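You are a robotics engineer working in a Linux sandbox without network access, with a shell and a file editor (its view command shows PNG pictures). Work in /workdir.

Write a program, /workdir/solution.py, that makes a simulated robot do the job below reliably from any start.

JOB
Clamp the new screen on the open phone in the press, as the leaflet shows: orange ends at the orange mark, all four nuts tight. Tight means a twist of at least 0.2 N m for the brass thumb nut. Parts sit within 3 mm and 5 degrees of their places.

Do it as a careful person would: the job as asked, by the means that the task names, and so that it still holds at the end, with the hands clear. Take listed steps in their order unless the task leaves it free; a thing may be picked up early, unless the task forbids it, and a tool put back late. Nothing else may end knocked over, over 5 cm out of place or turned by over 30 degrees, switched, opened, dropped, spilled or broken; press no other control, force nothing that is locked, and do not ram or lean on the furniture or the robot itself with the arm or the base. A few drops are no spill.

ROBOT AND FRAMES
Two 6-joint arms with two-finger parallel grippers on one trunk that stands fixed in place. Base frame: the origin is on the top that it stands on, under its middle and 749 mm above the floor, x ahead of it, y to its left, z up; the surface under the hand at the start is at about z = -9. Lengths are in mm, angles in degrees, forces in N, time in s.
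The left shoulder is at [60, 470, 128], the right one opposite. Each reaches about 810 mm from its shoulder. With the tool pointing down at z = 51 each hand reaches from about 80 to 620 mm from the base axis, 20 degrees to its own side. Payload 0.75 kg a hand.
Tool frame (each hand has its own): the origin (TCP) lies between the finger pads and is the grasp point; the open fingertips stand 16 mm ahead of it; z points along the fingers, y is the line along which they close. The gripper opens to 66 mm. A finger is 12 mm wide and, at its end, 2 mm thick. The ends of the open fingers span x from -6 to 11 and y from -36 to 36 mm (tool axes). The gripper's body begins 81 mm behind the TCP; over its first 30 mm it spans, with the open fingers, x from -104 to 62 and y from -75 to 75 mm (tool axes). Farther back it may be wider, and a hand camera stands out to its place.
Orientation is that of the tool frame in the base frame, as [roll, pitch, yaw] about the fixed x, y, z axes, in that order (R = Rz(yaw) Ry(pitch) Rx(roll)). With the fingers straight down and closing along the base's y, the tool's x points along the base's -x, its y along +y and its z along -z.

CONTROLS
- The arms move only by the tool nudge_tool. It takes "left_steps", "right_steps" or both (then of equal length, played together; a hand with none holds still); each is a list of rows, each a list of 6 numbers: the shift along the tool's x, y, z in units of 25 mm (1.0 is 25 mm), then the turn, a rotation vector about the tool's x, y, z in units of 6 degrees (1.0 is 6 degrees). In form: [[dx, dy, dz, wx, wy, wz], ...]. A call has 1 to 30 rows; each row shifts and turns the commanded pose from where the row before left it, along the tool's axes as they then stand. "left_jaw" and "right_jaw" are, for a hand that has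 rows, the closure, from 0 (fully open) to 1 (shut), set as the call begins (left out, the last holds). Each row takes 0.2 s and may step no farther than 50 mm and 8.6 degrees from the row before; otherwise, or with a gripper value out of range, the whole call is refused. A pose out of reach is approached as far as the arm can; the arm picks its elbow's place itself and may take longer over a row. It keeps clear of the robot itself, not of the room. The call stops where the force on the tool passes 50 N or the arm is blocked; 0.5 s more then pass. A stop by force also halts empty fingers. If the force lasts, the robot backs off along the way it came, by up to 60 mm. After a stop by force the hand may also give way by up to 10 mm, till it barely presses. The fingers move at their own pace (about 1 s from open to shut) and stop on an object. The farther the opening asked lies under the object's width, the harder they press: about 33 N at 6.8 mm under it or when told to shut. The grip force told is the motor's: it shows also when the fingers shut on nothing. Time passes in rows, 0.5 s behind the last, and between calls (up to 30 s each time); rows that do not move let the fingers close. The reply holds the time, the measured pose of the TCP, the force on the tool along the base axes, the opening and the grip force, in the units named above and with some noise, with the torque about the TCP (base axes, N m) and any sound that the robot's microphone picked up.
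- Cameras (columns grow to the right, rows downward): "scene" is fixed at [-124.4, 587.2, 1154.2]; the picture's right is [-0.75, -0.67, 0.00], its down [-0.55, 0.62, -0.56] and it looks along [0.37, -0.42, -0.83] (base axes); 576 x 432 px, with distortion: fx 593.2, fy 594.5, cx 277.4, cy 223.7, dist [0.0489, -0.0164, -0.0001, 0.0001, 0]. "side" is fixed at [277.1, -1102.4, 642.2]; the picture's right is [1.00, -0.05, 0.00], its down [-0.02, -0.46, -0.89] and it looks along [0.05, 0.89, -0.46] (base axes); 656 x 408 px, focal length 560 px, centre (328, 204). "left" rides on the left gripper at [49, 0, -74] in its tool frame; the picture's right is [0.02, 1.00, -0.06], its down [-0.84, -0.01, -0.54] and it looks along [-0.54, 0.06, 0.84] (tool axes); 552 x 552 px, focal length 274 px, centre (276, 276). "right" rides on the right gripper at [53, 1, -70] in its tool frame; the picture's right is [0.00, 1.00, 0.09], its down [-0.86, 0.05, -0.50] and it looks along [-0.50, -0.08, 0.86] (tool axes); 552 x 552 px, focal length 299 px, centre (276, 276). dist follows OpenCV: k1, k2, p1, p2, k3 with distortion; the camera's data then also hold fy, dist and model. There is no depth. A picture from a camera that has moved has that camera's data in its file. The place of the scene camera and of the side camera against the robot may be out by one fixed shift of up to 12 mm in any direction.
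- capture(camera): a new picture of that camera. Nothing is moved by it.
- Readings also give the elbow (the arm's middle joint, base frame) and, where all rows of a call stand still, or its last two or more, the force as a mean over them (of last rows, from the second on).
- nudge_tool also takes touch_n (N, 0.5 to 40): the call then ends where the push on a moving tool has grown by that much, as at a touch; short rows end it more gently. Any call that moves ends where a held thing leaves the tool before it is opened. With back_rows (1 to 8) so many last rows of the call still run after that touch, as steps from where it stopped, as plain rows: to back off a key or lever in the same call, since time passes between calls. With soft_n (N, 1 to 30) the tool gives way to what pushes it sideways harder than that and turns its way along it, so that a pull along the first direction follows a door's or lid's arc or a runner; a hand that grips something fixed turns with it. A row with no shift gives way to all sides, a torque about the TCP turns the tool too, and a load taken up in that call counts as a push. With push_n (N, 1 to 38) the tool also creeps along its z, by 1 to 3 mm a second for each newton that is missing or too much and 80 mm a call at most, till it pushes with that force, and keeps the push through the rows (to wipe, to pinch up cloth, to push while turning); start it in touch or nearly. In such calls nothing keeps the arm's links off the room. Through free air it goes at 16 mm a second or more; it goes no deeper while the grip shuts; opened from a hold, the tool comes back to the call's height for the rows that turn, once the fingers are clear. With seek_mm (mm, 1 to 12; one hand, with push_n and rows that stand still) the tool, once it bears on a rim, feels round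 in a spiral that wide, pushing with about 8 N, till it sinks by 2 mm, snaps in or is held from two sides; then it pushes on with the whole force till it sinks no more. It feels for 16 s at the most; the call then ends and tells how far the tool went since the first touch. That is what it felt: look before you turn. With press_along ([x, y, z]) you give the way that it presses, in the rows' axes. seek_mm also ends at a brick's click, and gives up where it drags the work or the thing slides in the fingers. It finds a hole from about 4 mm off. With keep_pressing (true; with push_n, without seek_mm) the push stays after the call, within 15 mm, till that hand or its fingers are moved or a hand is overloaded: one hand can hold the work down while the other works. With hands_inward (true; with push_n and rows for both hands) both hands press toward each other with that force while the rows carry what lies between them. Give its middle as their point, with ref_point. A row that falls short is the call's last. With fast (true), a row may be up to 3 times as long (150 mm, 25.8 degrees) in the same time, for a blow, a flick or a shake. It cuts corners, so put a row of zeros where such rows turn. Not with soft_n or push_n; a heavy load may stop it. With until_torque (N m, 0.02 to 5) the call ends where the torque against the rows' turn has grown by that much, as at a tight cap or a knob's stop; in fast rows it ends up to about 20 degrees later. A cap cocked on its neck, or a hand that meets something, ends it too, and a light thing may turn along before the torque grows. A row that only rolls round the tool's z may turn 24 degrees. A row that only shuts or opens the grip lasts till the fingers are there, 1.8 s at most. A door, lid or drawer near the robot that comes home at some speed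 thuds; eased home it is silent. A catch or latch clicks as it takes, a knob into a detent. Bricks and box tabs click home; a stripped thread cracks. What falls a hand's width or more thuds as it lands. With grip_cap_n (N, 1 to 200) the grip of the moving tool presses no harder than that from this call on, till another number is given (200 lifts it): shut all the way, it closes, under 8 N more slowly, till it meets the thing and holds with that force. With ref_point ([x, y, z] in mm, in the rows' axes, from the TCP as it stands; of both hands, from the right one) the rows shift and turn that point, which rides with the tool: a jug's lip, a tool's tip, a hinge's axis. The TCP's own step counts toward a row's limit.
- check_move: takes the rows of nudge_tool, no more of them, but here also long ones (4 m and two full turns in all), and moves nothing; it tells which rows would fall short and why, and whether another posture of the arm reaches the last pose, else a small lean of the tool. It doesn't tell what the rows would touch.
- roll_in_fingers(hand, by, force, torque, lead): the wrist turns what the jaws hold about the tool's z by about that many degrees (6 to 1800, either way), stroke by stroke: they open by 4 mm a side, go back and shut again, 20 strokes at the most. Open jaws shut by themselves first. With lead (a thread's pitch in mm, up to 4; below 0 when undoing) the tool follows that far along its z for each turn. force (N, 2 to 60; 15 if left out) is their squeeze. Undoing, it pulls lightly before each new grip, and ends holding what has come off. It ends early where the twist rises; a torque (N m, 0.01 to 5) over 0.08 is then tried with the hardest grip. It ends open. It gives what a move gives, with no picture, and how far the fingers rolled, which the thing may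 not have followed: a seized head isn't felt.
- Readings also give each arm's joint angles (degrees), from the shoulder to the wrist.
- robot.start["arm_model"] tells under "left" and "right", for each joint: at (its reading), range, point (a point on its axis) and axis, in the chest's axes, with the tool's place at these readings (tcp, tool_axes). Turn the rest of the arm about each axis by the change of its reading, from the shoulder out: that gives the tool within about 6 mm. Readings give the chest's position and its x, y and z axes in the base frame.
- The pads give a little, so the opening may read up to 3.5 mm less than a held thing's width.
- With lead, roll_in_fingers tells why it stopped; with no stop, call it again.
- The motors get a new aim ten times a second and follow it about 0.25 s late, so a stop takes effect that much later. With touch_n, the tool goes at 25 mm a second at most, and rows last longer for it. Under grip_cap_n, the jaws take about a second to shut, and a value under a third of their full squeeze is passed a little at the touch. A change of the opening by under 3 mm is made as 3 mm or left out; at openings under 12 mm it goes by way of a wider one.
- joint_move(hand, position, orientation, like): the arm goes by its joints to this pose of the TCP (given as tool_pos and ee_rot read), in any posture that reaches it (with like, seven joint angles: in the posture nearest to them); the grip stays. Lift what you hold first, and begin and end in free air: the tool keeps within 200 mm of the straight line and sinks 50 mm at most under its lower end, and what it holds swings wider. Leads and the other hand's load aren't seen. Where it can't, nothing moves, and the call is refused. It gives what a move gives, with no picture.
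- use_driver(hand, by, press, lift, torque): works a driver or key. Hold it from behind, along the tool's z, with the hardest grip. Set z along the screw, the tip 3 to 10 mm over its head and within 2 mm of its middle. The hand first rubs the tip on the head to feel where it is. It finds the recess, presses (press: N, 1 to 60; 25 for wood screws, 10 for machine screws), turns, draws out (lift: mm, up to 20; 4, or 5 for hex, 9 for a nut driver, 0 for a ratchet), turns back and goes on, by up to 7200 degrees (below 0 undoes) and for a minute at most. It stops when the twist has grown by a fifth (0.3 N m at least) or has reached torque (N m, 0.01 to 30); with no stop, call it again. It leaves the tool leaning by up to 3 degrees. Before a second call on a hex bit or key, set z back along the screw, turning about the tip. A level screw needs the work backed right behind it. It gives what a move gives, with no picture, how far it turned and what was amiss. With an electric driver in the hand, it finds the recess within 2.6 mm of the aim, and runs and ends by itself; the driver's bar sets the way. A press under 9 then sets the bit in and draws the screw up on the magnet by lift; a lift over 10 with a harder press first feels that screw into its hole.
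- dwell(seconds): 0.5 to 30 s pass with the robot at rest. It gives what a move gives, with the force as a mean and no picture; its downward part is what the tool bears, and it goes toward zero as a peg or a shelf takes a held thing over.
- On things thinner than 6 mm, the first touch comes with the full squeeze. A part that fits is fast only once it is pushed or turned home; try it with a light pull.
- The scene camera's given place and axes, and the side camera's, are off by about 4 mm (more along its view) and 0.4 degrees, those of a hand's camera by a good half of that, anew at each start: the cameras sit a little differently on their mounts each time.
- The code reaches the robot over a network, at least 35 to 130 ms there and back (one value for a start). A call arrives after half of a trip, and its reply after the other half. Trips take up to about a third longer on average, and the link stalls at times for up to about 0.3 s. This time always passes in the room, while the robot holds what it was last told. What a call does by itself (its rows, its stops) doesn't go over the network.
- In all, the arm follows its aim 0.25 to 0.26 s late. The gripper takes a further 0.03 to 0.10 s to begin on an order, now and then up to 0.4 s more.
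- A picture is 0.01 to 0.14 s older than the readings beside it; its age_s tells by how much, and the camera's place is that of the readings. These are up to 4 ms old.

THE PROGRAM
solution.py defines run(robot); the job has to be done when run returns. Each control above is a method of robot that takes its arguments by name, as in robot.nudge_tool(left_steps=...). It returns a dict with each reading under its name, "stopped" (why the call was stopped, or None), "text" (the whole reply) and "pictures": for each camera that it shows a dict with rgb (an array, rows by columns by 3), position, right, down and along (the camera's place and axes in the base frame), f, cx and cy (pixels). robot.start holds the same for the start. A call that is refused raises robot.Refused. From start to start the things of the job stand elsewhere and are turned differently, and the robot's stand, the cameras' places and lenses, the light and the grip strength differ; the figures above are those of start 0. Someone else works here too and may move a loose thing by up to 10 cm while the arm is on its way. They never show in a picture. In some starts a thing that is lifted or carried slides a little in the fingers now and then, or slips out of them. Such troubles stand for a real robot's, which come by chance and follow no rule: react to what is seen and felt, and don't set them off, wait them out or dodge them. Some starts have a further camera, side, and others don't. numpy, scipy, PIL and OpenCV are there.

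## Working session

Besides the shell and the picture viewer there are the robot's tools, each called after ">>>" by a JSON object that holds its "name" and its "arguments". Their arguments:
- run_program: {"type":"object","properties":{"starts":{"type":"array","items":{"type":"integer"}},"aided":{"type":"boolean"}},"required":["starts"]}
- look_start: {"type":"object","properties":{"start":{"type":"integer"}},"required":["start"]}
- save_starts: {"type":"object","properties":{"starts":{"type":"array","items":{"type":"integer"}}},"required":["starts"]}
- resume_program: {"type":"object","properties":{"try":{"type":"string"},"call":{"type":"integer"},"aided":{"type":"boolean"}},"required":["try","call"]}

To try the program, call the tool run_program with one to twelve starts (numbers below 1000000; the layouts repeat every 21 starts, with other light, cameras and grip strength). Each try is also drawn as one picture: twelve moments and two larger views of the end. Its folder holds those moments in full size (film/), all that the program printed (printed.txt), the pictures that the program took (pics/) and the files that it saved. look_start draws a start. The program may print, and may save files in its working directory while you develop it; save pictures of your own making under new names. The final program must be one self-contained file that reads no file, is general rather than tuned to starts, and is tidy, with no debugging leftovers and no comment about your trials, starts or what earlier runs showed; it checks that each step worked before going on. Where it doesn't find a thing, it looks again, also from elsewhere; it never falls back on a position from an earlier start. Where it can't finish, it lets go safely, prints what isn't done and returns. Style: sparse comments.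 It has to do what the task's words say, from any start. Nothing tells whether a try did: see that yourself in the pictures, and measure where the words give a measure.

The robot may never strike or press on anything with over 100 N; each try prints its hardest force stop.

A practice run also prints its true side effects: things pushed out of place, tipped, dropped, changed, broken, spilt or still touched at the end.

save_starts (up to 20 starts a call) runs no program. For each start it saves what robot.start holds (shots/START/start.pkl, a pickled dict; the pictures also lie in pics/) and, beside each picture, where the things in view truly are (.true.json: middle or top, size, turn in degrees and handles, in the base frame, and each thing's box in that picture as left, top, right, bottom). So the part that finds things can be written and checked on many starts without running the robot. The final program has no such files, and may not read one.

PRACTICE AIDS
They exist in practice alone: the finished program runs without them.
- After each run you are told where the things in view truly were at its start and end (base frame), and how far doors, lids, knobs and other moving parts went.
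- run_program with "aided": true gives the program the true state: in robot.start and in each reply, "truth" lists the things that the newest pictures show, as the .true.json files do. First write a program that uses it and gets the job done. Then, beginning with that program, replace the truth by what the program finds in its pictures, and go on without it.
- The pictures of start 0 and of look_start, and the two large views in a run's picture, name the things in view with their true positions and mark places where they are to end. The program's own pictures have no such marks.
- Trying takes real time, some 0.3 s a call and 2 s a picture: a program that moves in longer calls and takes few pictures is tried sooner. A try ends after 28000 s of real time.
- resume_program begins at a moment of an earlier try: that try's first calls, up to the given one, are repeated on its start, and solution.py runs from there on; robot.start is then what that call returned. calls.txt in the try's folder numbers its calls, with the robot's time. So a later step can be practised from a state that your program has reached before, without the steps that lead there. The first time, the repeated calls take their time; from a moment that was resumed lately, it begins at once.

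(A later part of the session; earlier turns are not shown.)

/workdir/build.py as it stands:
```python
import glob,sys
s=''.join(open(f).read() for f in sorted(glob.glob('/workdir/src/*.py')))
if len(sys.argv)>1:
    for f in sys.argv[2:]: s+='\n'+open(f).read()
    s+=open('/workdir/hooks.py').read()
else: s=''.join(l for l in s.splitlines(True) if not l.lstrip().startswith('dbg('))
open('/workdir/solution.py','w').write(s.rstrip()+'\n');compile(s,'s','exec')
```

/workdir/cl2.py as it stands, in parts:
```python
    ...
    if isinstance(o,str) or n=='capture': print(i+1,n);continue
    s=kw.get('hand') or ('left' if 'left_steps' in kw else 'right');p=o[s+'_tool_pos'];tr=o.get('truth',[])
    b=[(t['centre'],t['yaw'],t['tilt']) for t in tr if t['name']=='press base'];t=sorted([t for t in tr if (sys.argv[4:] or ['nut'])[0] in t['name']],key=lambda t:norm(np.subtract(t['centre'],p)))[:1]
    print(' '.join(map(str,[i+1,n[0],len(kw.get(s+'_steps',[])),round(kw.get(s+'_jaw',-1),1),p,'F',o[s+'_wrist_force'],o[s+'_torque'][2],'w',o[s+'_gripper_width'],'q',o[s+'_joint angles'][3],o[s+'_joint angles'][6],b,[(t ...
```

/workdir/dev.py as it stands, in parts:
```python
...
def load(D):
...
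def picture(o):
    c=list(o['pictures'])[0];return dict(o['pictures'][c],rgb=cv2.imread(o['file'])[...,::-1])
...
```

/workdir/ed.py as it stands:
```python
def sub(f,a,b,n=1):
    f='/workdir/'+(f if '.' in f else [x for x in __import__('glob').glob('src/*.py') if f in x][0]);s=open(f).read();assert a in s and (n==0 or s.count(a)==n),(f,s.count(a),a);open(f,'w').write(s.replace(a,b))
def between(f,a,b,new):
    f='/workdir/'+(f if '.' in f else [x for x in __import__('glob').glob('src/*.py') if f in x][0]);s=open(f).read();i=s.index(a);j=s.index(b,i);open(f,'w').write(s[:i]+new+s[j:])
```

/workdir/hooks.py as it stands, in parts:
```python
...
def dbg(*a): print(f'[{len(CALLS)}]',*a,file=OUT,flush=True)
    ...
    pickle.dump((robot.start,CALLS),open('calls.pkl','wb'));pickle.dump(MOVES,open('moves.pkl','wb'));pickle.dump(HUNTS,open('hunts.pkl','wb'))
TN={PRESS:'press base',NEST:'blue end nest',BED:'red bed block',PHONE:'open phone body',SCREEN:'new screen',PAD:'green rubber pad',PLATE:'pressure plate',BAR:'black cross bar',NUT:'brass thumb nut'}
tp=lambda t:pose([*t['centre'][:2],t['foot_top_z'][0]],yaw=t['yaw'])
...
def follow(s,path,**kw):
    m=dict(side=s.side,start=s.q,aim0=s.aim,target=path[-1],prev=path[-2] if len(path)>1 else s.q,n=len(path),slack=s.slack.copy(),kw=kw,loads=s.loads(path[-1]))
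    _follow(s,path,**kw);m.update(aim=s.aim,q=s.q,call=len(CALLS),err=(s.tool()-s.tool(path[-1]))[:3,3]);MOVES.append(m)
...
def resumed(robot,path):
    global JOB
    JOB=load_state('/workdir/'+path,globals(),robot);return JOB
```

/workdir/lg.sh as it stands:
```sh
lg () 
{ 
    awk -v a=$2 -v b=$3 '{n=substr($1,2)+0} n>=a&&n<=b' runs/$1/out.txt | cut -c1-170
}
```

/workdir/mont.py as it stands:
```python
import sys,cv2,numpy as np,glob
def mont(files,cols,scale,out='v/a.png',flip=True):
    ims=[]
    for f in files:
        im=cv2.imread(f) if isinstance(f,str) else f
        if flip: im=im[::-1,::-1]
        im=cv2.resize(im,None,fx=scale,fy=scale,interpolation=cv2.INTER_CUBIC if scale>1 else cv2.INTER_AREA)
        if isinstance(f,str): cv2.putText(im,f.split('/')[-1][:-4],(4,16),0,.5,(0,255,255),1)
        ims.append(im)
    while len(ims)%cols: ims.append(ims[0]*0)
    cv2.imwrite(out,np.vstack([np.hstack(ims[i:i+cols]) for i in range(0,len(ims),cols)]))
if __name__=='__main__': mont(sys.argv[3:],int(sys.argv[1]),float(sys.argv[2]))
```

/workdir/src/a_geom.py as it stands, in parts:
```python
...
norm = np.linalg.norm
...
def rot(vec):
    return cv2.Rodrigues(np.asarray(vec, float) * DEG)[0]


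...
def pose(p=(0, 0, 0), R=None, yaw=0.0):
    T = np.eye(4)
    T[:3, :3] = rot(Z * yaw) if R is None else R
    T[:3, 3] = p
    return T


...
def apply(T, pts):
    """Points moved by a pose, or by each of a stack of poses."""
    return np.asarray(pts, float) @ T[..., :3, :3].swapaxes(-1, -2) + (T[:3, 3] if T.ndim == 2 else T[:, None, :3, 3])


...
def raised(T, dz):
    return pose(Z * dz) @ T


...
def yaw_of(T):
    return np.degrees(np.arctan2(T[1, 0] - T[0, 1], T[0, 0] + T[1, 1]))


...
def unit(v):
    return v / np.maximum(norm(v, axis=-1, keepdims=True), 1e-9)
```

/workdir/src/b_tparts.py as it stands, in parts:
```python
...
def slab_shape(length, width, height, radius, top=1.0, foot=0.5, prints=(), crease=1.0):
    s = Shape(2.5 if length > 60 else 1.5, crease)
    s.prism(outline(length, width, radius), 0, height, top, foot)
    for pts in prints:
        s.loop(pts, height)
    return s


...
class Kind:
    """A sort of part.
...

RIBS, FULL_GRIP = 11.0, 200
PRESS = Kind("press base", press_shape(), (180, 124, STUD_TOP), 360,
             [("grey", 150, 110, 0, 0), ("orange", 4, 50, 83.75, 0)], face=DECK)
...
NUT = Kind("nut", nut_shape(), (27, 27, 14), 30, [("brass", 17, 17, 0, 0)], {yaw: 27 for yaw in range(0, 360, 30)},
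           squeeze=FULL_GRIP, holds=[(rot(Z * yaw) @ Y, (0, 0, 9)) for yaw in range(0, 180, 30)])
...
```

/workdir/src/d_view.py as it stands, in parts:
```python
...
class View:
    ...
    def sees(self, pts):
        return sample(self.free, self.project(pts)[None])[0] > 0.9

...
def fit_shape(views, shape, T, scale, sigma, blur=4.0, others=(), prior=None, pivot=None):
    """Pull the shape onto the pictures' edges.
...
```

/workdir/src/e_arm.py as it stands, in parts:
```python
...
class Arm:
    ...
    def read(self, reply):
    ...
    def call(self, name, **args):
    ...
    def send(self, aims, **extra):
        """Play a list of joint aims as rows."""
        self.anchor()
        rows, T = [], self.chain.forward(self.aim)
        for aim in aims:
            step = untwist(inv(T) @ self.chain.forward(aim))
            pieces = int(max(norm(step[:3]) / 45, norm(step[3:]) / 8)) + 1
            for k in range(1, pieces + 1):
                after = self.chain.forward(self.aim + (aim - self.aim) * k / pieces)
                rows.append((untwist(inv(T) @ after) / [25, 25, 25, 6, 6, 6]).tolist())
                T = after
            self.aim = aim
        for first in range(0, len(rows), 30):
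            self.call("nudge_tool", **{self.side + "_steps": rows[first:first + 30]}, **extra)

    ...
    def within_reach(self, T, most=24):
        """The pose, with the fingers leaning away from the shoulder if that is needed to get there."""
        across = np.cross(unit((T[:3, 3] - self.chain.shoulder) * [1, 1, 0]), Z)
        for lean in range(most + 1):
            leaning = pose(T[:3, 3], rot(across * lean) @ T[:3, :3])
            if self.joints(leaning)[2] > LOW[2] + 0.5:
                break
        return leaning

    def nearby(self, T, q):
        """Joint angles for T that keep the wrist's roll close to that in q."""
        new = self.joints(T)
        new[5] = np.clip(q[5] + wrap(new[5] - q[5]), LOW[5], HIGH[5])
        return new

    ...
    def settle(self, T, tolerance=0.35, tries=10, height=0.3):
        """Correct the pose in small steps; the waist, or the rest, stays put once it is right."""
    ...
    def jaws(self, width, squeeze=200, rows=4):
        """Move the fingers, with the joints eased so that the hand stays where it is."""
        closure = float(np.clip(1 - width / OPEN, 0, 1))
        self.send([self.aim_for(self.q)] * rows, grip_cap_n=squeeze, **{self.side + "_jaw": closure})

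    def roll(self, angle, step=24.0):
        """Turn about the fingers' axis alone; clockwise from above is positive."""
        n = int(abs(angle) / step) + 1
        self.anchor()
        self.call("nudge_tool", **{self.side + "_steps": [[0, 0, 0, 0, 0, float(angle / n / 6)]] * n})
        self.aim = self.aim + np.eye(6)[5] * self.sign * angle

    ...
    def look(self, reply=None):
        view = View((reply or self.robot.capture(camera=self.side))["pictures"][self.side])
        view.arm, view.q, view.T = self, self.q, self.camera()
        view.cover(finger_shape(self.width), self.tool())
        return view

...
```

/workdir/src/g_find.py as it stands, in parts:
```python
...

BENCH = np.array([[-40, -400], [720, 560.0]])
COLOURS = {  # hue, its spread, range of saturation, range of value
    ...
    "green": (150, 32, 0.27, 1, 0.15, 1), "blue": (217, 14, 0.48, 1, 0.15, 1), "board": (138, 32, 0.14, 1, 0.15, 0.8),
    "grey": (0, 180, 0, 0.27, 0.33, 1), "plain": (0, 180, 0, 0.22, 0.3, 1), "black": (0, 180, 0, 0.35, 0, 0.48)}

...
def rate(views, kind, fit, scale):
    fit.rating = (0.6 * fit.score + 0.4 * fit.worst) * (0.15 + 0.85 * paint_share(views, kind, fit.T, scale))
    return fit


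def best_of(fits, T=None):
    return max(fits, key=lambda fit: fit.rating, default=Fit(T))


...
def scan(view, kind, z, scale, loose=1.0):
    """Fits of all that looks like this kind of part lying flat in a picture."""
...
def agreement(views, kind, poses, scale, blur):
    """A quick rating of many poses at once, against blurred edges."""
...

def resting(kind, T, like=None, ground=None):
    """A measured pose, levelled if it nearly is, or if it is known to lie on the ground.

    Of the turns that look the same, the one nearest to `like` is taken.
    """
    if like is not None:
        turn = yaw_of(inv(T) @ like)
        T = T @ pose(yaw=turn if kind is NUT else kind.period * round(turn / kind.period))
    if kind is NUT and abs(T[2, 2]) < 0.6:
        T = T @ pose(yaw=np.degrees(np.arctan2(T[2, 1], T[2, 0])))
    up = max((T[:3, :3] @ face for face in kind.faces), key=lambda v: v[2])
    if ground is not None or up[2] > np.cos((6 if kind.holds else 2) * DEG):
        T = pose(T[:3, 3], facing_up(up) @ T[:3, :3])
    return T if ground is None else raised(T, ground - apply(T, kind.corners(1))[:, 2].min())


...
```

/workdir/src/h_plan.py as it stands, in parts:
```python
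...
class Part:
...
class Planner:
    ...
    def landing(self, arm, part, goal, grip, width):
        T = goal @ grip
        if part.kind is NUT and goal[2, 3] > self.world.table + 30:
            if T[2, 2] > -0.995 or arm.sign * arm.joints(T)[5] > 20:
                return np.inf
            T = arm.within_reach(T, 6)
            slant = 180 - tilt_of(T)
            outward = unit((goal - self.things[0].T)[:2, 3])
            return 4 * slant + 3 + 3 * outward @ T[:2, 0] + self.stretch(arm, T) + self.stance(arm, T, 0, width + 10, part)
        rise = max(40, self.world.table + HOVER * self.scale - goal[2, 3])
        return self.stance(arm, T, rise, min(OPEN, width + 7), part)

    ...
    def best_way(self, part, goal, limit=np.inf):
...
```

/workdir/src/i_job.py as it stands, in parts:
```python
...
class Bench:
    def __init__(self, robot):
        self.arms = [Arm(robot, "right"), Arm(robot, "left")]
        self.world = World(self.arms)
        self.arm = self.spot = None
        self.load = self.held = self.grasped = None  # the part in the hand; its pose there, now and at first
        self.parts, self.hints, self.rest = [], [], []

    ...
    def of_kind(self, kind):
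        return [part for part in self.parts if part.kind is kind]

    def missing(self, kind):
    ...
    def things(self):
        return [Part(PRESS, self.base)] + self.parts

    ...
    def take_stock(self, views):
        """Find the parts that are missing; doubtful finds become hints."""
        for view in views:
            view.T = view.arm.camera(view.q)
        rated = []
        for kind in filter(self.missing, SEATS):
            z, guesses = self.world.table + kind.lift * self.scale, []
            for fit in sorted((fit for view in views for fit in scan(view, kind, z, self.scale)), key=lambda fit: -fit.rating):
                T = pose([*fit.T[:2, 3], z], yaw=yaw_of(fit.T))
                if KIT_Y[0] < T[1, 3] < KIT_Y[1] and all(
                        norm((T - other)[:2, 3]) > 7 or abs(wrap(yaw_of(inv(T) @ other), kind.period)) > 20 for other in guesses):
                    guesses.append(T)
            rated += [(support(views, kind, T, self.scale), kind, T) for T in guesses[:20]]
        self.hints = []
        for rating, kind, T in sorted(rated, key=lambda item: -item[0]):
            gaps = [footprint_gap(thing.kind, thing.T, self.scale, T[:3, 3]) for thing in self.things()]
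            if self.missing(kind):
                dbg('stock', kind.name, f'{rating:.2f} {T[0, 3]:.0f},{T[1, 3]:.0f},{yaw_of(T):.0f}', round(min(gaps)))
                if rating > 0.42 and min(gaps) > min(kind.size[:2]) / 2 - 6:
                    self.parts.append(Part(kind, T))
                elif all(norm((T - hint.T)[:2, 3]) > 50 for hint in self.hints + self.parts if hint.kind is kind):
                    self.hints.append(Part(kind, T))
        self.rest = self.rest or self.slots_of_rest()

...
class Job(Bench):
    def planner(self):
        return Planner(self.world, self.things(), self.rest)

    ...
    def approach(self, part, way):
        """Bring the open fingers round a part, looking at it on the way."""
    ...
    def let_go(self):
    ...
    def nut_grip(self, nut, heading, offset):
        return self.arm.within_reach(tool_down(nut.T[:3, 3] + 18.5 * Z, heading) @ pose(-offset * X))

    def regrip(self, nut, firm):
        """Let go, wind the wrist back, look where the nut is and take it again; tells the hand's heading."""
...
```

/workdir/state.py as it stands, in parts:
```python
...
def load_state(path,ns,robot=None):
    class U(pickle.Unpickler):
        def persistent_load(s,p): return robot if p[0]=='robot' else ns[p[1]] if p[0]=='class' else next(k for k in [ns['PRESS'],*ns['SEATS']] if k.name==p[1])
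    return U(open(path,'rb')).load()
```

```bash
cd /workdir && cat > /tmp/c.py <<'EOF'
import glob,pickle,collections,numpy as np
S=collections.defaultdict(dict)
for D in glob.glob('runs/02[015]_*'):
    try: st,calls=pickle.load(open(D+'/calls.pkl','rb'))
    except Exception: continue
    k=int(D.split('start')[1])%21
    for n,kw,o in calls[::-1]:
        if isinstance(o,dict):
            for t in o.get('truth',[]): S[t['name']][k]=t
for n in S:
    if any(w in n for w in('nest','bed','press','phone b','screen','pad','bar','nut')): continue
    c=np.array([t['centre'] for t in S[n].values()]);print(n,len(c),c.min(0),c.max(0),list(S[n].values())[0].get('size'))
print(*[(k,*map(int,t['centre']),int(t['yaw']),*map(int,t['size'])) for k,t in sorted(S['frame glue carton'].items())])
pickle.dump(S['frame glue carton'],open('carton.pkl','wb'))
EOF
python3 /tmp/c.py | tr -d ',' | cut -c1-900
```

```text
white sim reader 11 [ 234. -523.    3.] [ 314. -437.   12.] [16.0 13.0 4.0]
brown link board 20 [ 233. -530.    1.] [ 368. -326.   11.] [82.0 9.0 3.0]
frame glue carton 19 [431. 320.  27.] [695. 524.  72.] [140.0 93.0 75.0]
leaflet 21 [570. -55. 115.] [645. 145. 142.] [428.0 196.0 270.0]
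green main board 13 [ 292. -504.    4.] [ 424. -383.   13.] [30.0 51.0 4.0]
silver shield can 18 [ 187. -512.    2.] [ 316. -278.   13.] [18.0 18.0 4.0]
green camera 8 [110. 610.   9.] [204. 679.  16.] [49.0 49.0 34.0]
small monitor 13 [300. 643.  46.] [497. 753.  53.] [116.0 16.0 88.0]
grey parts rest 3 [ 334. -483.    3.] [ 414. -431.    5.] [170.0 263.0 10.0]
phone frame 5 [ 378. -415.    9.] [ 455. -358.   14.] [127.0 55.0 9.0]
upright holder 4 [337. 658.   7.] [400. 708.  12.] [239.0 58.0 31.0]
(0 578 358 27 -123 146 97 73) (1 431 524 31 -67 140 93 75) (3 612 453 31 -103 152 92 71) (4 695 432 33 -94 153 91 71) (5 593 412 29 -115 145 92 76) (6 584 320 60 -30 139 98 76) (7 651 336 41 -64 141 92 72) (8 566 501 70 -84 153 91 73) (9 581 484 48 -132 142 96 69) (10 613 385 45 -31 154 92 70) (11 592 413 32 -58 153 92 70) (12 546 431 28 -86 141 97 71) (13 663 324 72 -32 150 93 73) (14 584 496 27 -125 139 91 71) (15 653 477 72 -76 155 98 71) (17 587 462 37 -105 146 90 69) (18 615 464 33 -89 144 99 68) (19 515 430 33 -58 141 96 74) (20 637 397 29 -97 153 91 75)
```

```bash
cd /workdir && cat > /tmp/c.py <<'EOF'
from dev import *
fs=[]
for run in ['025_start15','021_start13','021_start8','025_start10','021_start6','025_start1']:
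    r,calls=load('runs/'+run);c=[o for n,kw,o in calls if n=='capture' and kw['camera']=='left'];fs.append(c[0]['file'])
mont(fs,3,0.62)
EOF
python3 /tmp/c.py
```

```text
(no output)
```

View /workdir/v/a.png

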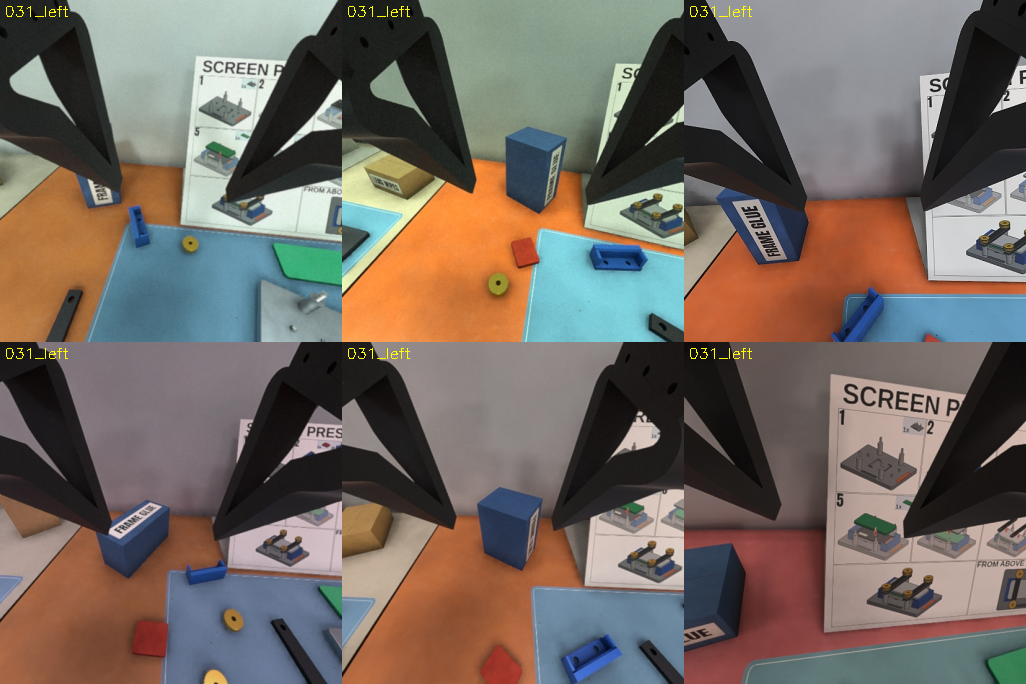

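```bash
cd /workdir && cat dev.py | cut -c1-200; cat state.py | cut -c1-200; grep -n "def slab_shape" -A8 src/b_tparts.py; grep -n "def distance" -A10 src/b_shape.py; grep -n "def fit_shape" -A48 src/d_view.py
```

```text
import glob,pickle,sys,time,os
for f in sorted(glob.glob('/workdir/src/*.py')): exec(compile(open(f).read(),f,'exec'))
from mont import mont
np.set_printoptions(precision=2, suppress=True, linewidth=170)
def overlay(v,items,k=2,crop=None):
    im=cv2.resize(v.rgb[...,::-1],None,fx=k,fy=k,interpolation=cv2.INTER_CUBIC)
    for shape,T,s,*o in items:
        _,uv,n,w=v.edges(shape,T,s,*o)
        for p in uv: cv2.circle(im,tuple(np.round(((p+.5)*k-.5)*16).astype(int)),14,(0,255,0) if shape is items[0][0] else (255,0,255),-1,cv2.LINE_AA,4)
    if crop is not None:
        c=np.clip(np.array(crop[0]).astype(int)-crop[1],0,552-2*crop[1])*k;im=im[c[1]:c[1]+2*crop[1]*k,c[0]:c[0]+2*crop[1]*k]
    return im
def rect(v,T,s,z,L,W,k):
    g=np.stack(np.meshgrid((np.arange(L*k)+.5)/k-L/2,W/2-(np.arange(W*k)+.5)/k),-1)
    p=np.concatenate([g,np.full(g.shape[:2]+(1,),z)],-1)*s
    im=sample(v.rgb[...,::-1].copy(),v.project(apply(T,p)))
    return im
def ticks(im,L,W,k):
    im=im.copy()
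    for x in range(-100,101,10):
        u=int((x+L/2)*k);cv2.line(im,(u,0),(u,8),(0,255,255));cv2.putText(im,str(x),(u-10,20),0,.35,(0,255,255))
        w=int((W/2-x)*k);cv2.line(im,(0,w),(8,w),(0,255,255));cv2.putText(im,str(x),(10,w+4),0,.35,(0,255,255))
        for y in range(-100,101,10): cv2.circle(im,(u,int((W/2-y)*k)),1,(0,255,255),-1)
    return im
def tpose(t): return pose([*t['centre'][:2],t['foot_top_z'][0]],yaw=t['yaw'])
class Rb: pass
def load(D):
    st,calls=pickle.load(open(D+'/calls.pkl','rb'));r=Rb();r.start=st
    files=[f for f in sorted(glob.glob(D+'/pics/*.png'),key=lambda f:int(os.path.basename(f).split('_')[0])) if not os.path.basename(f).startswith('000')]
    k=0
    for n,kw,o in calls:
        if n=='capture' and not isinstance(o,str):
            if k<len(files): o['file']=files[k]
            k+=1
    return r,calls
def picture(o):
    c=list(o['pictures'])[0];return dict(o['pictures'][c],rgb=cv2.imread(o['file'])[...,::-1])
def last(k=1): return sorted(glob.glob('/workdir/runs/*'),key=lambda f:int(os.path.basename(f).split('_')[0]))[-k]
def replay(D):
    """arms, list of (view, truth)"""
    r,calls=load(D);arms=[Arm(r,'left'),Arm(r,'right')];views=[]
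    for n,kw,o in calls:
        if isinstance(o,str): continue
        if n=='capture':
            if kw['camera'] not in('left','right') or 'file' not in o: continue
            A=arms[kw['camera']=='right'];v=A.look({'pictures':{A.side:picture(o)}});v.truth=o.get('truth');v.file=o['file'];v.width=A.width;views.append(v)
        elif 'left_tool_pos' in o:
            for A in arms: A.read(o)
    return r,arms,views
LAY,SC=pickle.load(open('/workdir/layouts.pkl','rb'))
DS=['runs/006_start3']+[f'runs/010_start{k}' for k in (1,4,5,7,8,10,13,15,16,18)]
def mkview(a):
    C=a['cam'];v=View(dict(rgb=cv2.imread(a['file'])[...,::-1],f=a['f'][0],cx=276,cy=276,position=C[:3,3],right=C[:3,0],down=C[:3,1],along=C[:3,2]));v.free=np.unpackbits(a['free']).reshape(552,552).as
import pickle
def save_state(job,path,ns):
    class P(pickle.Pickler):
        def persistent_id(s,o):
            if isinstance(o,ns['Kind']): return ('kind',o.name)
            if o is job.arms[0].robot: return ('robot','')
            if isinstance(o,type) and ns.get(o.__name__) is o and o.__name__!='Rotation': return ('class',o.__name__)
    with open(path,'wb') as f: P(f).dump(job)
def load_state(path,ns,robot=None):
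    class U(pickle.Unpickler):
        def persistent_load(s,p): return robot if p[0]=='robot' else ns[p[1]] if p[0]=='class' else next(k for k in [ns['PRESS'],*ns['SEATS']] if k.name==p[1])
    return U(open(path,'rb')).load()
40:def slab_shape(length, width, height, radius, top=1.0, foot=0.5, prints=(), crease=1.0):
41-    s = Shape(2.5 if length > 60 else 1.5, crease)
42-    s.prism(outline(length, width, radius), 0, height, top, foot)
43-    for pts in prints:
44-        s.loop(pts, height)
45-    return s
46-
47-
48-def phone_shape():
100:    def distance(self, pts):
101-        return np.min([(pts @ planes[:, :3].T + planes[:, 3]).max(1) for planes in self.planes])
102-
103-
107:def fit_shape(views, shape, T, scale, sigma, blur=4.0, others=(), prior=None, pivot=None):
108-    """Pull the shape onto the pictures' edges.
109-
110-    sigma is how far the pose may be from `prior`, along and about the axes of `pivot`.
111-    """
112-    prior = T if prior is None else prior
113-    pivot = pose(prior[:3, 3]) if pivot is None else pivot
114-    into, stiff = inv(pivot) @ prior, np.diag(np.array(sigma, float) ** -2)
115-    d, finest = untwist(inv(pivot) @ T @ inv(into)), 0.9 if len(views) == 1 else 1.3
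116-    while True:
117-        seen = [(view, *view.edges(shape, pivot @ twist(d) @ into, scale, others)) for view in views]
118-        seen = [(*item, *item[0].peaks(*item[2:4], np.ceil(2.5 * blur))) for item in seen if len(item[1]) >= 8]
119-        if not seen:
120-            return Fit(T)
121-        for _ in range(4):
122-            D, info, pull, sides = twist(d), np.zeros((6, 6)), np.zeros(6), np.zeros((2, 4))
123-            for view, pts, uv, normal, weight, offset, worth in seen:
124-                cam, lever = inv(view.T) @ pivot, apply(into, pts) @ D[:3, :3].T
125-                q = apply(cam, lever + D[:3, 3])
126-                gap = offset - ((view.pixels(q) - uv) * normal).sum(1)[:, None]
127-                like = worth * np.exp(-0.5 * (gap / blur) ** 2)
128-                total = like.sum(1) + 1e-9
129-                g = normal * view.f / q[:, 2:]
130-                g = np.c_[g, -(g * q[:, :2]).sum(1) / q[:, 2]] @ cam[:3, :3]
131-                J = np.c_[g, np.cross(lever, g) * DEG]
132-                w = weight * total / (total + 0.25) / (2.0 * blur) ** 2
133-                info += J.T @ (J * w[:, None])
134-                pull += J.T @ (w * (like * gap).sum(1) / total)
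135-                side = shape.side_of(pts)
136-                sides += [np.bincount(side, weight * like.max(1), 4), np.bincount(side, weight, 4)]
137-            d += np.linalg.solve(info + stiff, pull - stiff @ d)
138-        if blur <= finest:
139-            score = sides[0].sum() / sides[1].sum()
140-            return Fit(pivot @ twist(d) @ into, score, ((sides[0] + 2 * score) / (sides[1] + 2)).min(), sides[1].sum(), info)
141-        blur = max(finest, blur * 0.6)
142-
143-
```

```bash
cd /workdir && cat > k1.py <<'EOF'
# carton detection on stored survey views
from dev import *
exec(open('state.py').read())
TR=pickle.load(open('carton.pkl','rb'))
CARTONS=[Kind("carton", slab_shape(*size, 1), size, 180, [("blue", size[0]-12, size[1]-8, 0, 0)]) for size in ((147,94,72),(147,72,94),(94,72,147))]
def survey(D):
    r,calls=load(D);f=min(glob.glob(D+'/state*.pkl'),key=lambda f:int(f.split('state')[1][:-4]));job=load_state(f,globals(),r);A=job.arms[1];views=[]
    for n,kw,o in calls:
        if isinstance(o,str): continue
        if n!='capture': A.read(o)
        elif kw['camera']=='left' and len(views)<8: views.append(A.look({'pictures':{'left':picture(o)}}))
    return job,views
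if __name__=='__main__':
  for D in sum([sorted(glob.glob('runs/'+a)) for a in sys.argv[1:]],[]):
    if not glob.glob(D+'/state*'): continue
    job,views=survey(D);k=int(D.split('start')[1])%21;t=time.time()
    fits=sorted([(fit.rating,i,kind,fit) for kind in CARTONS for i,v in enumerate(views) for fit in scan(v,kind,job.world.table,1,3)],key=lambda a:-a[0])
    print(k,k in TR and (TR[k]['centre'],TR[k]['yaw']%180),round(time.time()-t),*[f"| {r:.2f} v{i} h{kind.size[2]:.0f} {f.T[0,3]:.0f},{f.T[1,3]:.0f},{yaw_of(f.T)%180:.0f}" for r,i,kind,f in fits[:3]],flush=True)
EOF
sed -i 's/BENCH = np.array(\[\[-40, -400\], \[720, 560.0\]\])/BENCH = np.array([[-40, -400], [790, 620.0]])/' src/g_find.py; OMP_NUM_THREADS=1 python3 k1.py '025*' 2>&1 | tail -12 | cut -c1-170
```

```text
1 ([431.0, 524.0, 31.0], 113.0) 11
10 ([613.0, 385.0, 45.0], 149.0) 12
11 ([592.0, 413.0, 32.0], 122.0) 13 | 0.36 v5 h94 552,390,123 | 0.21 v0 h94 563,402,124
14 ([584.0, 496.0, 27.0], 55.0) 13 | 0.30 v1 h147 492,473,57 | 0.23 v1 h94 545,467,55
15 ([653.0, 477.0, 72.0], 104.0) 13 | 0.56 v1 h147 663,485,15 | 0.28 v1 h94 773,495,14 | 0.18 v1 h94 739,523,105
16 False 14 | 0.63 v1 h72 752,493,162 | 0.61 v1 h147 609,456,159 | 0.34 v5 h147 584,422,24
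17 ([587.0, 462.0, 37.0], 75.0) 13 | 0.24 v5 h147 233,233,3 | 0.22 v1 h94 522,464,77 | 0.21 v2 h147 303,203,91
18 ([615.0, 464.0, 33.0], 91.0) 13 | 0.48 v1 h72 612,465,92 | 0.47 v1 h147 502,440,91 | 0.35 v0 h147 510,411,91
20 ([637.0, 397.0, 29.0], 83.0) 13
3 ([612.0, 453.0, 31.0], 77.0) 14 | 0.52 v1 h72 600,450,79 | 0.44 v5 h147 472,370,77 | 0.38 v1 h94 584,435,75
7 ([651.0, 336.0, 41.0], 116.0) 14 | 0.54 v1 h94 652,337,117 | 0.52 v0 h94 654,341,117 | 0.52 v5 h94 660,336,116
```

```bash
cd /workdir && cat > k2.py <<'EOF'
from k1 import *
import k1
def carton_kind(size):
    l,w,h=size
    return Kind("carton", slab_shape(*size, 1), size, 180, [("blue", l-12, 4, 0, side*(w/2-7)) for side in (-1,1)])
CARTONS=[carton_kind(s) for s in ((147,94,72),(147,72,94),(94,72,147))]
def find_carton(views, table):
    fits=[]
    grid=np.array([pose([x,y,table],yaw=yaw) for x in range(380,741,15) for y in range(270,571,15) for yaw in range(0,180,12)])
    steps=np.array([pose([x,y,0],yaw=yaw) for x,y,yaw in itertools.product((-5,0,5),repeat=3)])
    for kind in CARTONS:
        poses=grid
        for blur,keep in ((6,60),(3,4)):
            s=agreement(views,kind,poses,1,blur);o=np.argsort(-s)[:keep];best=poses[o]
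            poses=(best[:,None]@steps).reshape(-1,4,4)
        fits.append((s[o[0]],kind,best_of([rate(views,kind,fit_shape(views,kind.shape,T,1,[9,9,2,1,1,5],5),1) for T in best])))
    return sorted(fits,key=lambda a:-a[0])
if __name__=='__main__':
  for D in sum([sorted(glob.glob('runs/'+a)) for a in sys.argv[1:]],[]):
    if not glob.glob(D+'/state*'): continue
    job,views=survey(D);k=int(D.split('start')[1])%21;t=time.time();views=[v for v in views if v.sees(np.array([[580,420,40.]]))[0] or 1]
    fits=find_carton(views,job.world.table)
    print(k,k in TR and (*map(int,TR[k]['centre']),int(TR[k]['yaw']%180)),round(time.time()-t),*[f"| {r:.2f} {f.rating:.2f} h{kind.size[2]:.0f} {f.T[0,3]:.0f},{f.T[1,3]:.0f},{yaw_of(f.T)%180:.0f}" for r,kind,f in fits[:2]],flush=True)
EOF
OMP_NUM_THREADS=1 python3 k2.py '025*' 2>&1 | tail -12 | cut -c1-170
```

```text
1 (431, 524, 31, 113) 3 | 0.02 0.16 h147 449,553,112 | 0.01 0.08 h72 506,527,24
10 (613, 385, 45, 149) 3 | 0.02 0.10 h147 466,582,148 | 0.00 0.04 h72 520,271,105
11 (592, 413, 32, 122) 3 | 0.06 0.24 h72 597,403,119 | 0.05 0.19 h94 575,399,122
14 (584, 496, 27, 55) 3 | 0.12 0.21 h94 559,486,53 | 0.08 0.25 h72 583,501,54
15 (653, 477, 72, 104) 3 | 0.19 0.57 h147 653,483,15 | 0.04 0.27 h94 761,516,15
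16 False 3 | 0.28 0.30 h147 614,464,160 | 0.14 0.19 h94 667,458,21
17 (587, 462, 37, 75) 3 | 0.23 0.50 h94 589,463,75 | 0.13 0.22 h72 599,470,75
18 (615, 464, 33, 91) 3 | 0.29 0.59 h72 614,463,91 | 0.14 0.24 h147 504,441,93
20 (637, 397, 29, 83) 3 | 0.03 0.20 h72 634,395,84 | 0.02 0.13 h94 627,395,83
3 (612, 453, 31, 77) 3 | 0.32 0.41 h72 610,451,78 | 0.24 0.33 h94 589,440,77
7 (651, 336, 41, 116) 3 | 0.20 0.39 h94 647,339,118 | 0.07 0.15 h72 653,333,115
```

```bash
cd /workdir && sed -i 's/("blue", l-12/("navy", l-12/; s/^import k1/COLOURS["navy"]=(217, 22, 0.22, 1, 0.08, 0.7)/' k2.py && (OMP_NUM_THREADS=1 python3 k2.py '025*' > /tmp/k2a.txt 2>&1 & OMP_NUM_THREADS=1 python3 k2.py '021*' '020*' > /tmp/k2b.txt 2>&1; wait; cat /tmp/k2a.txt /tmp/k2b.txt | tail -24 | cut -c1-170)
```

```text
1 (431, 524, 31, 113) 3 | 0.26 0.57 h72 436,519,111 | 0.15 0.30 h94 422,519,112
10 (613, 385, 45, 149) 3 | 0.43 0.62 h94 609,382,147 | 0.17 0.20 h72 633,377,144
11 (592, 413, 32, 122) 3 | 0.40 0.49 h72 597,403,119 | 0.18 0.31 h94 569,397,122
14 (584, 496, 27, 55) 3 | 0.31 0.42 h72 582,501,55 | 0.20 0.29 h94 554,481,54
15 (653, 477, 72, 104) 3 | 0.20 0.57 h147 652,483,15 | 0.12 0.26 h94 673,491,17
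16 False 3 | 0.33 0.38 h147 615,465,160 | 0.16 0.21 h94 650,453,17
17 (587, 462, 37, 75) 3 | 0.37 0.62 h94 589,463,75 | 0.26 0.40 h72 591,464,74
18 (615, 464, 33, 91) 3 | 0.37 0.62 h72 614,463,91 | 0.15 0.30 h147 505,441,92
20 (637, 397, 29, 83) 3 | 0.48 0.67 h72 634,395,84 | 0.25 0.39 h94 627,395,83
3 (612, 453, 31, 77) 3 | 0.42 0.53 h72 610,451,78 | 0.28 0.37 h94 590,440,77
7 (651, 336, 41, 116) 3 | 0.39 0.56 h94 648,339,118 | 0.31 0.32 h72 650,333,116
11 (592, 413, 32, 122) 3 | 0.37 0.52 h72 591,399,120 | 0.17 0.29 h94 557,390,122
```

```bash
cd /workdir && cat > /tmp/e.py <<'EOF'
from ed import *
sub('g_find','''"black": (0, 180, 0, 0.35, 0, 0.48)}''','''"black": (0, 180, 0, 0.35, 0, 0.48),
    "navy": (217, 22, 0.22, 1, 0.08, 0.7)}''')
sub('g_find','''def resting(kind, T, like=None, ground=None):''','''def find_carton(views, table):
    """The room taken by the glue carton, which stands on any face behind the parts; None if it is not seen."""
    grid = [pose([x, y, table], yaw=yaw) for x in range(380, 741, 15) for y in range(270, 571, 15) for yaw in range(0, 180, 12)]
    steps, found = [pose([x, y, 0], yaw=yaw) for x, y, yaw in itertools.product((-5, 0, 5), repeat=3)], []
    for size in CARTON_SIZES:
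        near = np.take(grid, np.argsort(-agreement(views, carton(size), np.array(grid), 1, 6))[:60], 0)
        poses = (near[:, None] @ steps).reshape(-1, 4, 4)
        scores = agreement(views, carton(size), poses, 1, 3)
        found.append((scores.max(), carton(np.add(size, [32, 32, 20])), poses[scores.argmax()]))
    score, kind, T = max(found, key=lambda item: item[0])
    dbg('carton', round(score, 2), kind.size, T[:2, 3], round(yaw_of(T)))
    return (kind, T) if score > 0.14 else None


def resting(kind, T, like=None, ground=None):''')
sub('b_tparts','''RIBS, FULL_GRIP = 11.0, 200
''','''def carton(size):
    rims = [("navy", size[0] - 12, 4, 0, side * (size[1] / 2 - 7)) for side in (-1, 1)]
    return Kind("carton", slab_shape(*size, 1), size, 180, rims)


CARTON_SIZES = [(147, 94, 72), (147, 72, 94), (94, 72, 147)]
RIBS, FULL_GRIP = 11.0, 200
''')
sub('i_job','self.parts, self.hints, self.rest = [], [], []','self.parts, self.hints, self.rest, self.clutter = [], [], [], []')
sub('i_job','return [Part(PRESS, self.base)] + self.parts','return [Part(PRESS, self.base)] + self.parts + self.clutter')
sub('i_job','''for part in self.parts
                if part is not self.load and norm(part.T[:2, 3] - p[:2]) < 150]''','''for part in self.parts + self.clutter
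                if part is not self.load and norm(part.T[:2, 3] - p[:2]) < 105 + part.kind.size[:2].max() / 2]''')
sub('i_job','''        rated = []
        for kind in filter''','''        room, rated = find_carton([view for view in views if view.arm.side == "left"], self.world.table), []
        self.clutter = [Part(*room)] if room else self.clutter
        for kind in filter''')
EOF
python3 /tmp/e.py; cat > bd.py <<'EOF'
# when the base (or any other thing not held) moved: bd.py run...
import glob,pickle,sys,numpy as np,re
for D in sum([sorted(glob.glob('runs/'+a)) for a in sys.argv[1:]],[]):
    st,calls=pickle.load(open(D+'/calls.pkl','rb'));last=None;ev=[]
    L=[(int(l[1:l.index(']')]),l.split()[1:4]) for l in open(D+'/out.txt') if l.startswith('[') and 'reply' not in l]
    for i,(n,kw,o) in enumerate(calls):
        if isinstance(o,str): continue
        b=[t for t in o.get('truth',[]) if t['name']=='press base']
        if not b: continue
        p=np.r_[b[0]['centre'][:2],b[0]['yaw']]
        if last is None: last=p
        d=p-last;d[2]=(d[2]+180)%360-180
        if np.linalg.norm(d)>3.2 or b[0].get('tilt',0)>1: ev.append(f"{i+1}:{'/'.join(str(int(x)) for x in d)}t{b[0].get('tilt')}({[w for c,w in L if c<=i+1][-1][0]})");last=p
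    print(D[5:],*ev[:12])
EOF
python3 bd.py '025*'; . ./lg.sh; lg 025_start1 143 165 | cut -c1-110; lg 025_start14 83 100 | cut -c1-110
```

```text
025_start1
025_start10 627:-2/4/0t0(feel) 631:3/-3/-2t0(nut) 795:1/3/2t0(regrip) 984:3/1/1t0(regrip)
025_start11
025_start14
025_start15 546:1/-4/0t0(regrip) 756:3/-2/-1t0(feel) 828:3/-1/-1t0(regrip)
025_start16
025_start17
025_start18 588:2/-3/1t0(regrip) 857:2/-8/-2t0(stroke) 868:2/-2/-2t0(regrip) 901:-3/2/2t0(regrip) 905:3/-1/-1t0(regrip) 1045:1/3/-1t0(regrip) 1215:3/2/2t0(regrip) 1258:3/1/1t0(regrip) 1336:3/2/1t0(stroke)
025_start20 1008:3/-1/-1t0(regrip)
025_start3
025_start7
[143] base 0.69 0.54 249 [ 0.25  0.05 -0.1  -0.05  0.12  0.  ]
[143] CONFIRM nest 0.68 [0.96 0.2  0.42 0.05 0.03 0.18] TRUE [-0.  -0.   1.7] yaw 0 tilt 0 base [293.0, 77.0] 
[143] rss 270
[143] === MOVE nest [ 27.13 317.31  -5.  ] 0 1 left (90, -15, 0, 0) 15.0 225.8
[147] locate nest 0.85 0.81 128 [-0.04  3.16  1.3   0.11 -0.05 -0.5 ]
[150] locate nest 0.78 0.66 105 [51.03 16.08 -0.41  0.27 -0.41  3.17]
[150] TROUBLE the nest has been moved
[153] rss 270
[153] === MOVE nest [-15.48 283.38  -4.11] 0 1 left (90, 0, 0, 0) 0.0 238.0
[157] locate nest 0.88 0.64 116 [32.8   7.54  0.19  0.29 -0.01 -1.06]
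[157] TROUBLE the nest has been moved
[160] rss 270
[160] === MOVE nest [-43.39 264.58  -3.93] 0 1 left (90, 0, 0, 0) 0.0 245.5
[164] locate nest 0.87 0.84 124 [ 0.28 -1.1   0.72  0.1  -0.    0.06]
[86] locate bed 0.88 0.8 105 [-0.17  0.56 -0.27 -0.03 -0.48  0.24]
[89] locate bed 0.84 0.81 82 [  8.1  -37.65   0.22  -0.59   0.14   1.83]
[89] TROUBLE the bed has been moved
[92] rss 260
[92] === MOVE bed [422.41 227.28  -4.97] 0 0 left (0, 0, 0, 0) 6.4 163.8
[96] locate bed 0.88 0.8 105 [  3.75 -25.3    0.22   0.06  -0.32  -0.1 ]
[96] TROUBLE the bed has been moved
[99] rss 260
[99] === MOVE bed [441.35 210.09  -4.75] 0 0 left (180, 0, 0, 0) 6.4 170.7
```

```bash
cd /workdir && cat > /tmp/e.py <<'EOF'
from ed import *
sub('g_find','[[-40, -400], [790, 620.0]]','[[-110, -400], [760, 580.0]]')
sub('e_arm','''        across = np.cross(unit((T[:3, 3] - self.chain.shoulder) * [1, 1, 0]), Z)
        for lean in range(most + 1):
            leaning = pose(T[:3, 3], rot(across * lean) @ T[:3, :3])
''','''        tips = apply(T, 14 * Z)
        across = np.cross(unit((tips - self.chain.shoulder) * [1, 1, 0]), Z)
        for lean in range(most + 1):
            leaning = pose(tips, rot(across * lean)) @ pose(-tips) @ T
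''')
sub('h_plan','arm.within_reach(T, 6)','arm.within_reach(T, 9)')
EOF
python3 /tmp/e.py; cat > ty.py <<'EOF'
# torque vs true nut yaw (relative to base): ty.py run from to
import glob,pickle,sys,numpy as np
st,calls=pickle.load(open(glob.glob('runs/'+sys.argv[1])[0]+'/calls.pkl','rb'))
for a,b in zip(sys.argv[2::2],sys.argv[3::2]):
  out=[]
  for n,kw,o in calls[int(a)-1:int(b)]:
    if n!='nudge_tool': continue
    s='left' if 'left_steps' in kw else 'right';p=o[s+'_tool_pos'];tr=o['truth']
    if o[s+'_gripper_width']>35: out+=['|']*(out[-1:]!=['|']);continue
    B=[t for t in tr if t['name']=='press base'][0];t=min([t for t in tr if 'nut' in t['name']],key=lambda t:np.linalg.norm(np.subtract(t['centre'],p)))
    out.append(f"{(B['yaw']-t['yaw'])%360:.0f}:{o[s+'_torque'][2]:.2f}".replace('0.','.'))
  print(*out)
EOF
python3 ty.py 025_start1 530 570 690 776 908 935 1080 1110; grep stroke runs/025_start7/out.txt | grep -v '\[\]' | cut -c1-7 | tr '\n' ' '; ls runs/025_start1/state*
```

```text
139:.00 159:.04 179:.06 198:.09 206:.19 218:.29 218:.28 219:.22 219:.14 219:.14 219:.27 220:.32 221:.27 221:.23 | 221:.01 221:.20 221:.30 222:.31 223:.30 223:.17 223:.22 | 223:.01 223:.07 223:.31 224:.37 224:.27 224:.11 224:.14 225:.27
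54:.08 74:.05 94:.07 114:.15 121:.16 132:.26 132:.18 132:.19 132:.11 132:.19 133:.30 133:.31 133:.27 134:.18 | 134:-.09 134:.11 134:.13 134:.29 135:.35 136:.34 136:.16 136:.17 136:.29 | 136:-.01 136:.18 136:.13 136:.14 136:.25 137:.30 137:.30 137:.16 137:.21 | 137:.01 137:.15 137:.09 137:.12 138:.29 138:.32 138:.31 138:.19 138:.23 139:.26 | 139:.05 139:.19 139:.04 139:.16 139:.28 139:.29 139:.31 140:.11 140:.20 | 140:.03 140:.19 140:.14 140:.07 140:.27 140:.31 140:.34 141:.21 141:.14 141:.22
31:.05 51:.09 71:.05 91:.07 111:.17 125:.34 125:.24 125:.27 125:.15 125:.16 125:.31 126:.32 126:.30 126:.26 | 126:.01 126:.23 127:.24 127:.19 127:-.07 127:.25 127:.35 127:.31 128:.30 128:.12
45:.07 66:.05 86:.08 106:.13 120:.19 121:.33 124:.38 125:.34 125:.24 125:.17 125:.10 125:.20 125:.36 126:.34 | 126:.05 126:.22 126:.24 126:.11 126:.04 127:.29 127:.38 128:.31 128:.13 128:.14
[498] s [505] s [615] s [624] s [739] s [746] s [874] s [883] s runs/025_start1/state112.pkl
runs/025_start1/state143.pkl
runs/025_start1/state153.pkl
runs/025_start1/state160.pkl
runs/025_start1/state197.pkl
runs/025_start1/state235.pkl
runs/025_start1/state273.pkl
runs/025_start1/state310.pkl
runs/025_start1/state348.pkl
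runs/025_start1/state381.pkl
runs/025_start1/state413.pkl
runs/025_start1/state573.pkl
runs/025_start1/state779.pkl
runs/025_start1/state80.pkl
runs/025_start1/state805.pkl
runs/025_start1/state938.pkl
runs/025_start1/state964.pkl
```

```bash
cd /workdir && cat > x6.py <<'EOF'
def run(robot):
    job=resumed(robot,'runs/025_start1/state573.pkl');job.clutter=[];arm=job.arm;arm.aim=None
    nut=[n for n in job.of_kind(NUT) if n.tight][0];job.approach(nut,job.planner().best_way(nut,nut.T))
    def yaw():
        tr=SPY.truth;B=[t for t in tr if t['name']=='press base'][0];t=min([t for t in tr if 'nut' in t['name']],key=lambda t:norm(t['centre']-nut.T[:3,3]));return f"{(B['yaw']-t['yaw'])%360:.0f} base {B['centre'][:2]} {B['yaw']}"
    def slow(h,off,dz=0,n=8):
        T=[]
        for k in range(1,n+1):
            arm.follow([arm.nearby(raised(job.nut_grip(nut,h-5*k,off),dz),arm.q)],exact=False,rest=3);T.append(arm.reply[arm.side+'_torque'][2])
        return np.array(T),arm.width
    for name in ['slow','slow','off3.5','off5','low','high','quick','quick','fast','fast','slow']:
        h=job.regrip(nut,True);y=yaw();r=''
        if name=='slow': r=slow(h,2)
        if name[:3] in('off','low','hig'):
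            off=float(name[3:]) if name[0]=='o' else 2;dz={'low':-1.5,'high':4}.get(name,0)
            arm.jaws(40,rows=3);arm.settle(raised(job.nut_grip(nut,h,off),dz),.4,5,height=1);arm.jaws(0,200,5);r=slow(h,off,dz)
        if name=='quick': arm.roll(47);r=arm.width
        if name=='fast':
            arm.call("nudge_tool", **{arm.side + "_steps": [[0, 0, 0, 0, 0, 8.0]]},fast=True);arm.aim=arm.aim+np.eye(6)[5]*arm.sign*48;r=arm.width
        dbg('X',name,y,'->',yaw(),r,arm.reply[arm.side+'_grasp_force'])
    job.let_go()
EOF
python3 build.py dev x6.py
```

```text
(no output)
```

>>> {"name": "resume_program", "arguments": {"try": "025_start1", "call": 573, "aided": true}}

```text
start 1: the program ran to its end; ended at 973 s after 144 calls; force stops 0; side effects: press nut2 is still touched; picture: runs/026_start1/film.png
truly, at the start (base frame, mm): press base middle [293.0, 77.0, 25.0], turned 93.0 degrees; blue end nest middle [183.0, -7.0, 8.0], turned -144.0 degrees; blue end nest middle [28.0, 316.0, 8.0], turned -161.0 degrees; red bed block middle [122.0, 88.0, -2.0], turned -69.0 degrees; open phone body middle [259.0, -181.0, 9.0], turned -90.0 degrees; new screen middle [342.0, -173.0, 7.0], turned 106.0 degrees; green rubber pad middle [417.0, 55.0, -2.0], turned -73.0 degrees; pressure plate middle [441.0, -162.0, 9.0], turned 115.0 degrees; black cross bar middle [252.0, 252.0, -2.0], turned -70.0 degrees; black cross bar middle [266.0, 438.0, -2.0], turned 32.0 degrees; brass thumb nut middle [205.0, 290.0, 1.0], turned 82.0 degrees; brass thumb nut middle [89.0, 340.0, 1.0], turned 159.0 degrees; brass thumb nut middle [358.0, 288.0, 1.0], turned 173.0 degrees; brass thumb nut middle [175.0, 377.0, 1.0], turned -23.0 degrees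; green main board middle [401.0, -454.0, 7.0], turned -67.0 degrees; brown link board middle [326.0, -439.0, 5.0], turned -67.0 degrees
truly, at the end (base frame, mm): press base middle [294.0, 77.0, 25.0], turned 93.0 degrees; blue end nest middle [291.0, 135.0, 22.0], turned 93.0 degrees; blue end nest middle [297.0, 19.0, 22.0], turned -87.0 degrees; red bed block middle [294.0, 78.0, 11.0], turned -87.0 degrees; open phone body middle [295.0, 77.0, 19.0], turned 93.0 degrees; new screen middle [294.0, 78.0, 23.0], turned 93.0 degrees; green rubber pad middle [295.0, 78.0, 29.0], turned 93.0 degrees; pressure plate middle [294.0, 77.0, 35.0], turned -87.0 degrees; black cross bar middle [293.0, 114.0, 43.0], turned 93.0 degrees; black cross bar middle [295.0, 41.0, 43.0], turned -87.0 degrees; brass thumb nut middle [205.0, 290.0, 1.0], turned 82.0 degrees; brass thumb nut middle [89.0, 340.0, 1.0], turned 159.0 degrees; brass thumb nut middle [341.0, 43.0, 54.0], turned -137.0 degrees; brass thumb nut middle [175.0, 377.0, 1.0], turned -23.0 degrees; white sim reader middle [295.0, -494.0, 6.0], turned -67.0 degrees; brown link board middle [326.0, -439.0, 5.0], turned -67.0 degrees
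CRASH
```

```bash
cd /workdir && grep -v "regrip\|locate" runs/026*/out.txt | sed 's/\.0\b//g; s/  */ /g' | cut -c1-170 | tail -20
```

```text
[45] X slow 226 base [294, 77] 93 -> 226 base [294, 77] 93 (array([0.03, 0.15, 0.33, 0.37, 0.21, 0.15, 0.3 , 0.09]), 23.5) 33
[63] X off3.5 226 base [294, 77] 93 -> 227 base [294, 77] 93 (array([-0.01, 0.17, 0.26, 0.32, 0.23, 0.16, 0.08, 0.11]), 24.5) 33
[85] X off5 227 base [294, 77] 93 -> 228 base [294, 77] 93 (array([0.05, 0.12, 0.32, 0.27, 0.21, 0.13, 0.01, 0.11]), 24.5) 33.1
[102] X low 228 base [294, 77] 93 -> 229 base [294, 77] 93 (array([0.07, 0.15, 0.31, 0.26, 0.29, 0.16, 0.19, 0.29]), 24) 33.1
[123] X high 229 base [294, 77] 93 -> 230 base [294, 77] 93 (array([0.1 , 0.06, 0.24, 0.35, 0.27, 0.1 , 0.18, 0.26]), 24) 33
[132] X quick 230 base [294, 77] 93 -> 230 base [294, 77] 93 23.5 32.9
[138] X quick 230 base [294, 77] 93 -> 230 base [294, 77] 93 22.3 32.6
[144] REFUSED nudge_tool row 1 steps farther than a row can; nothing moved
[144] Traceback (most recent call last):
 File "solution.py", line 1958, in run
 try: _run(SPY)
 ~~~~^^^^^
 File "solution.py", line 1930, in run
 arm.call("nudge_tool", **{arm.side + "_steps": [[0, 0, 0, 0, 0, 8]]},fast=True);arm.aim=arm.aim+np.eye(6)[5]*arm.sign*48;r=arm.width
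 ~~~~~~~~^^^^^^^^^^^^^^^^^^^^^^^^^^^^^^^^^^^^^^^^^^^^^^^^^^^^^^^^^^^^^^^^^^^^^^^^^
 File "solution.py", line 610, in call
 raise Trouble(f"the {self.side} arm stopped ({problem})")
<run_path>.Trouble: the left arm stopped (row 1 steps farther than a row can; nothing moved)

[144] cpu 1 t 973
```

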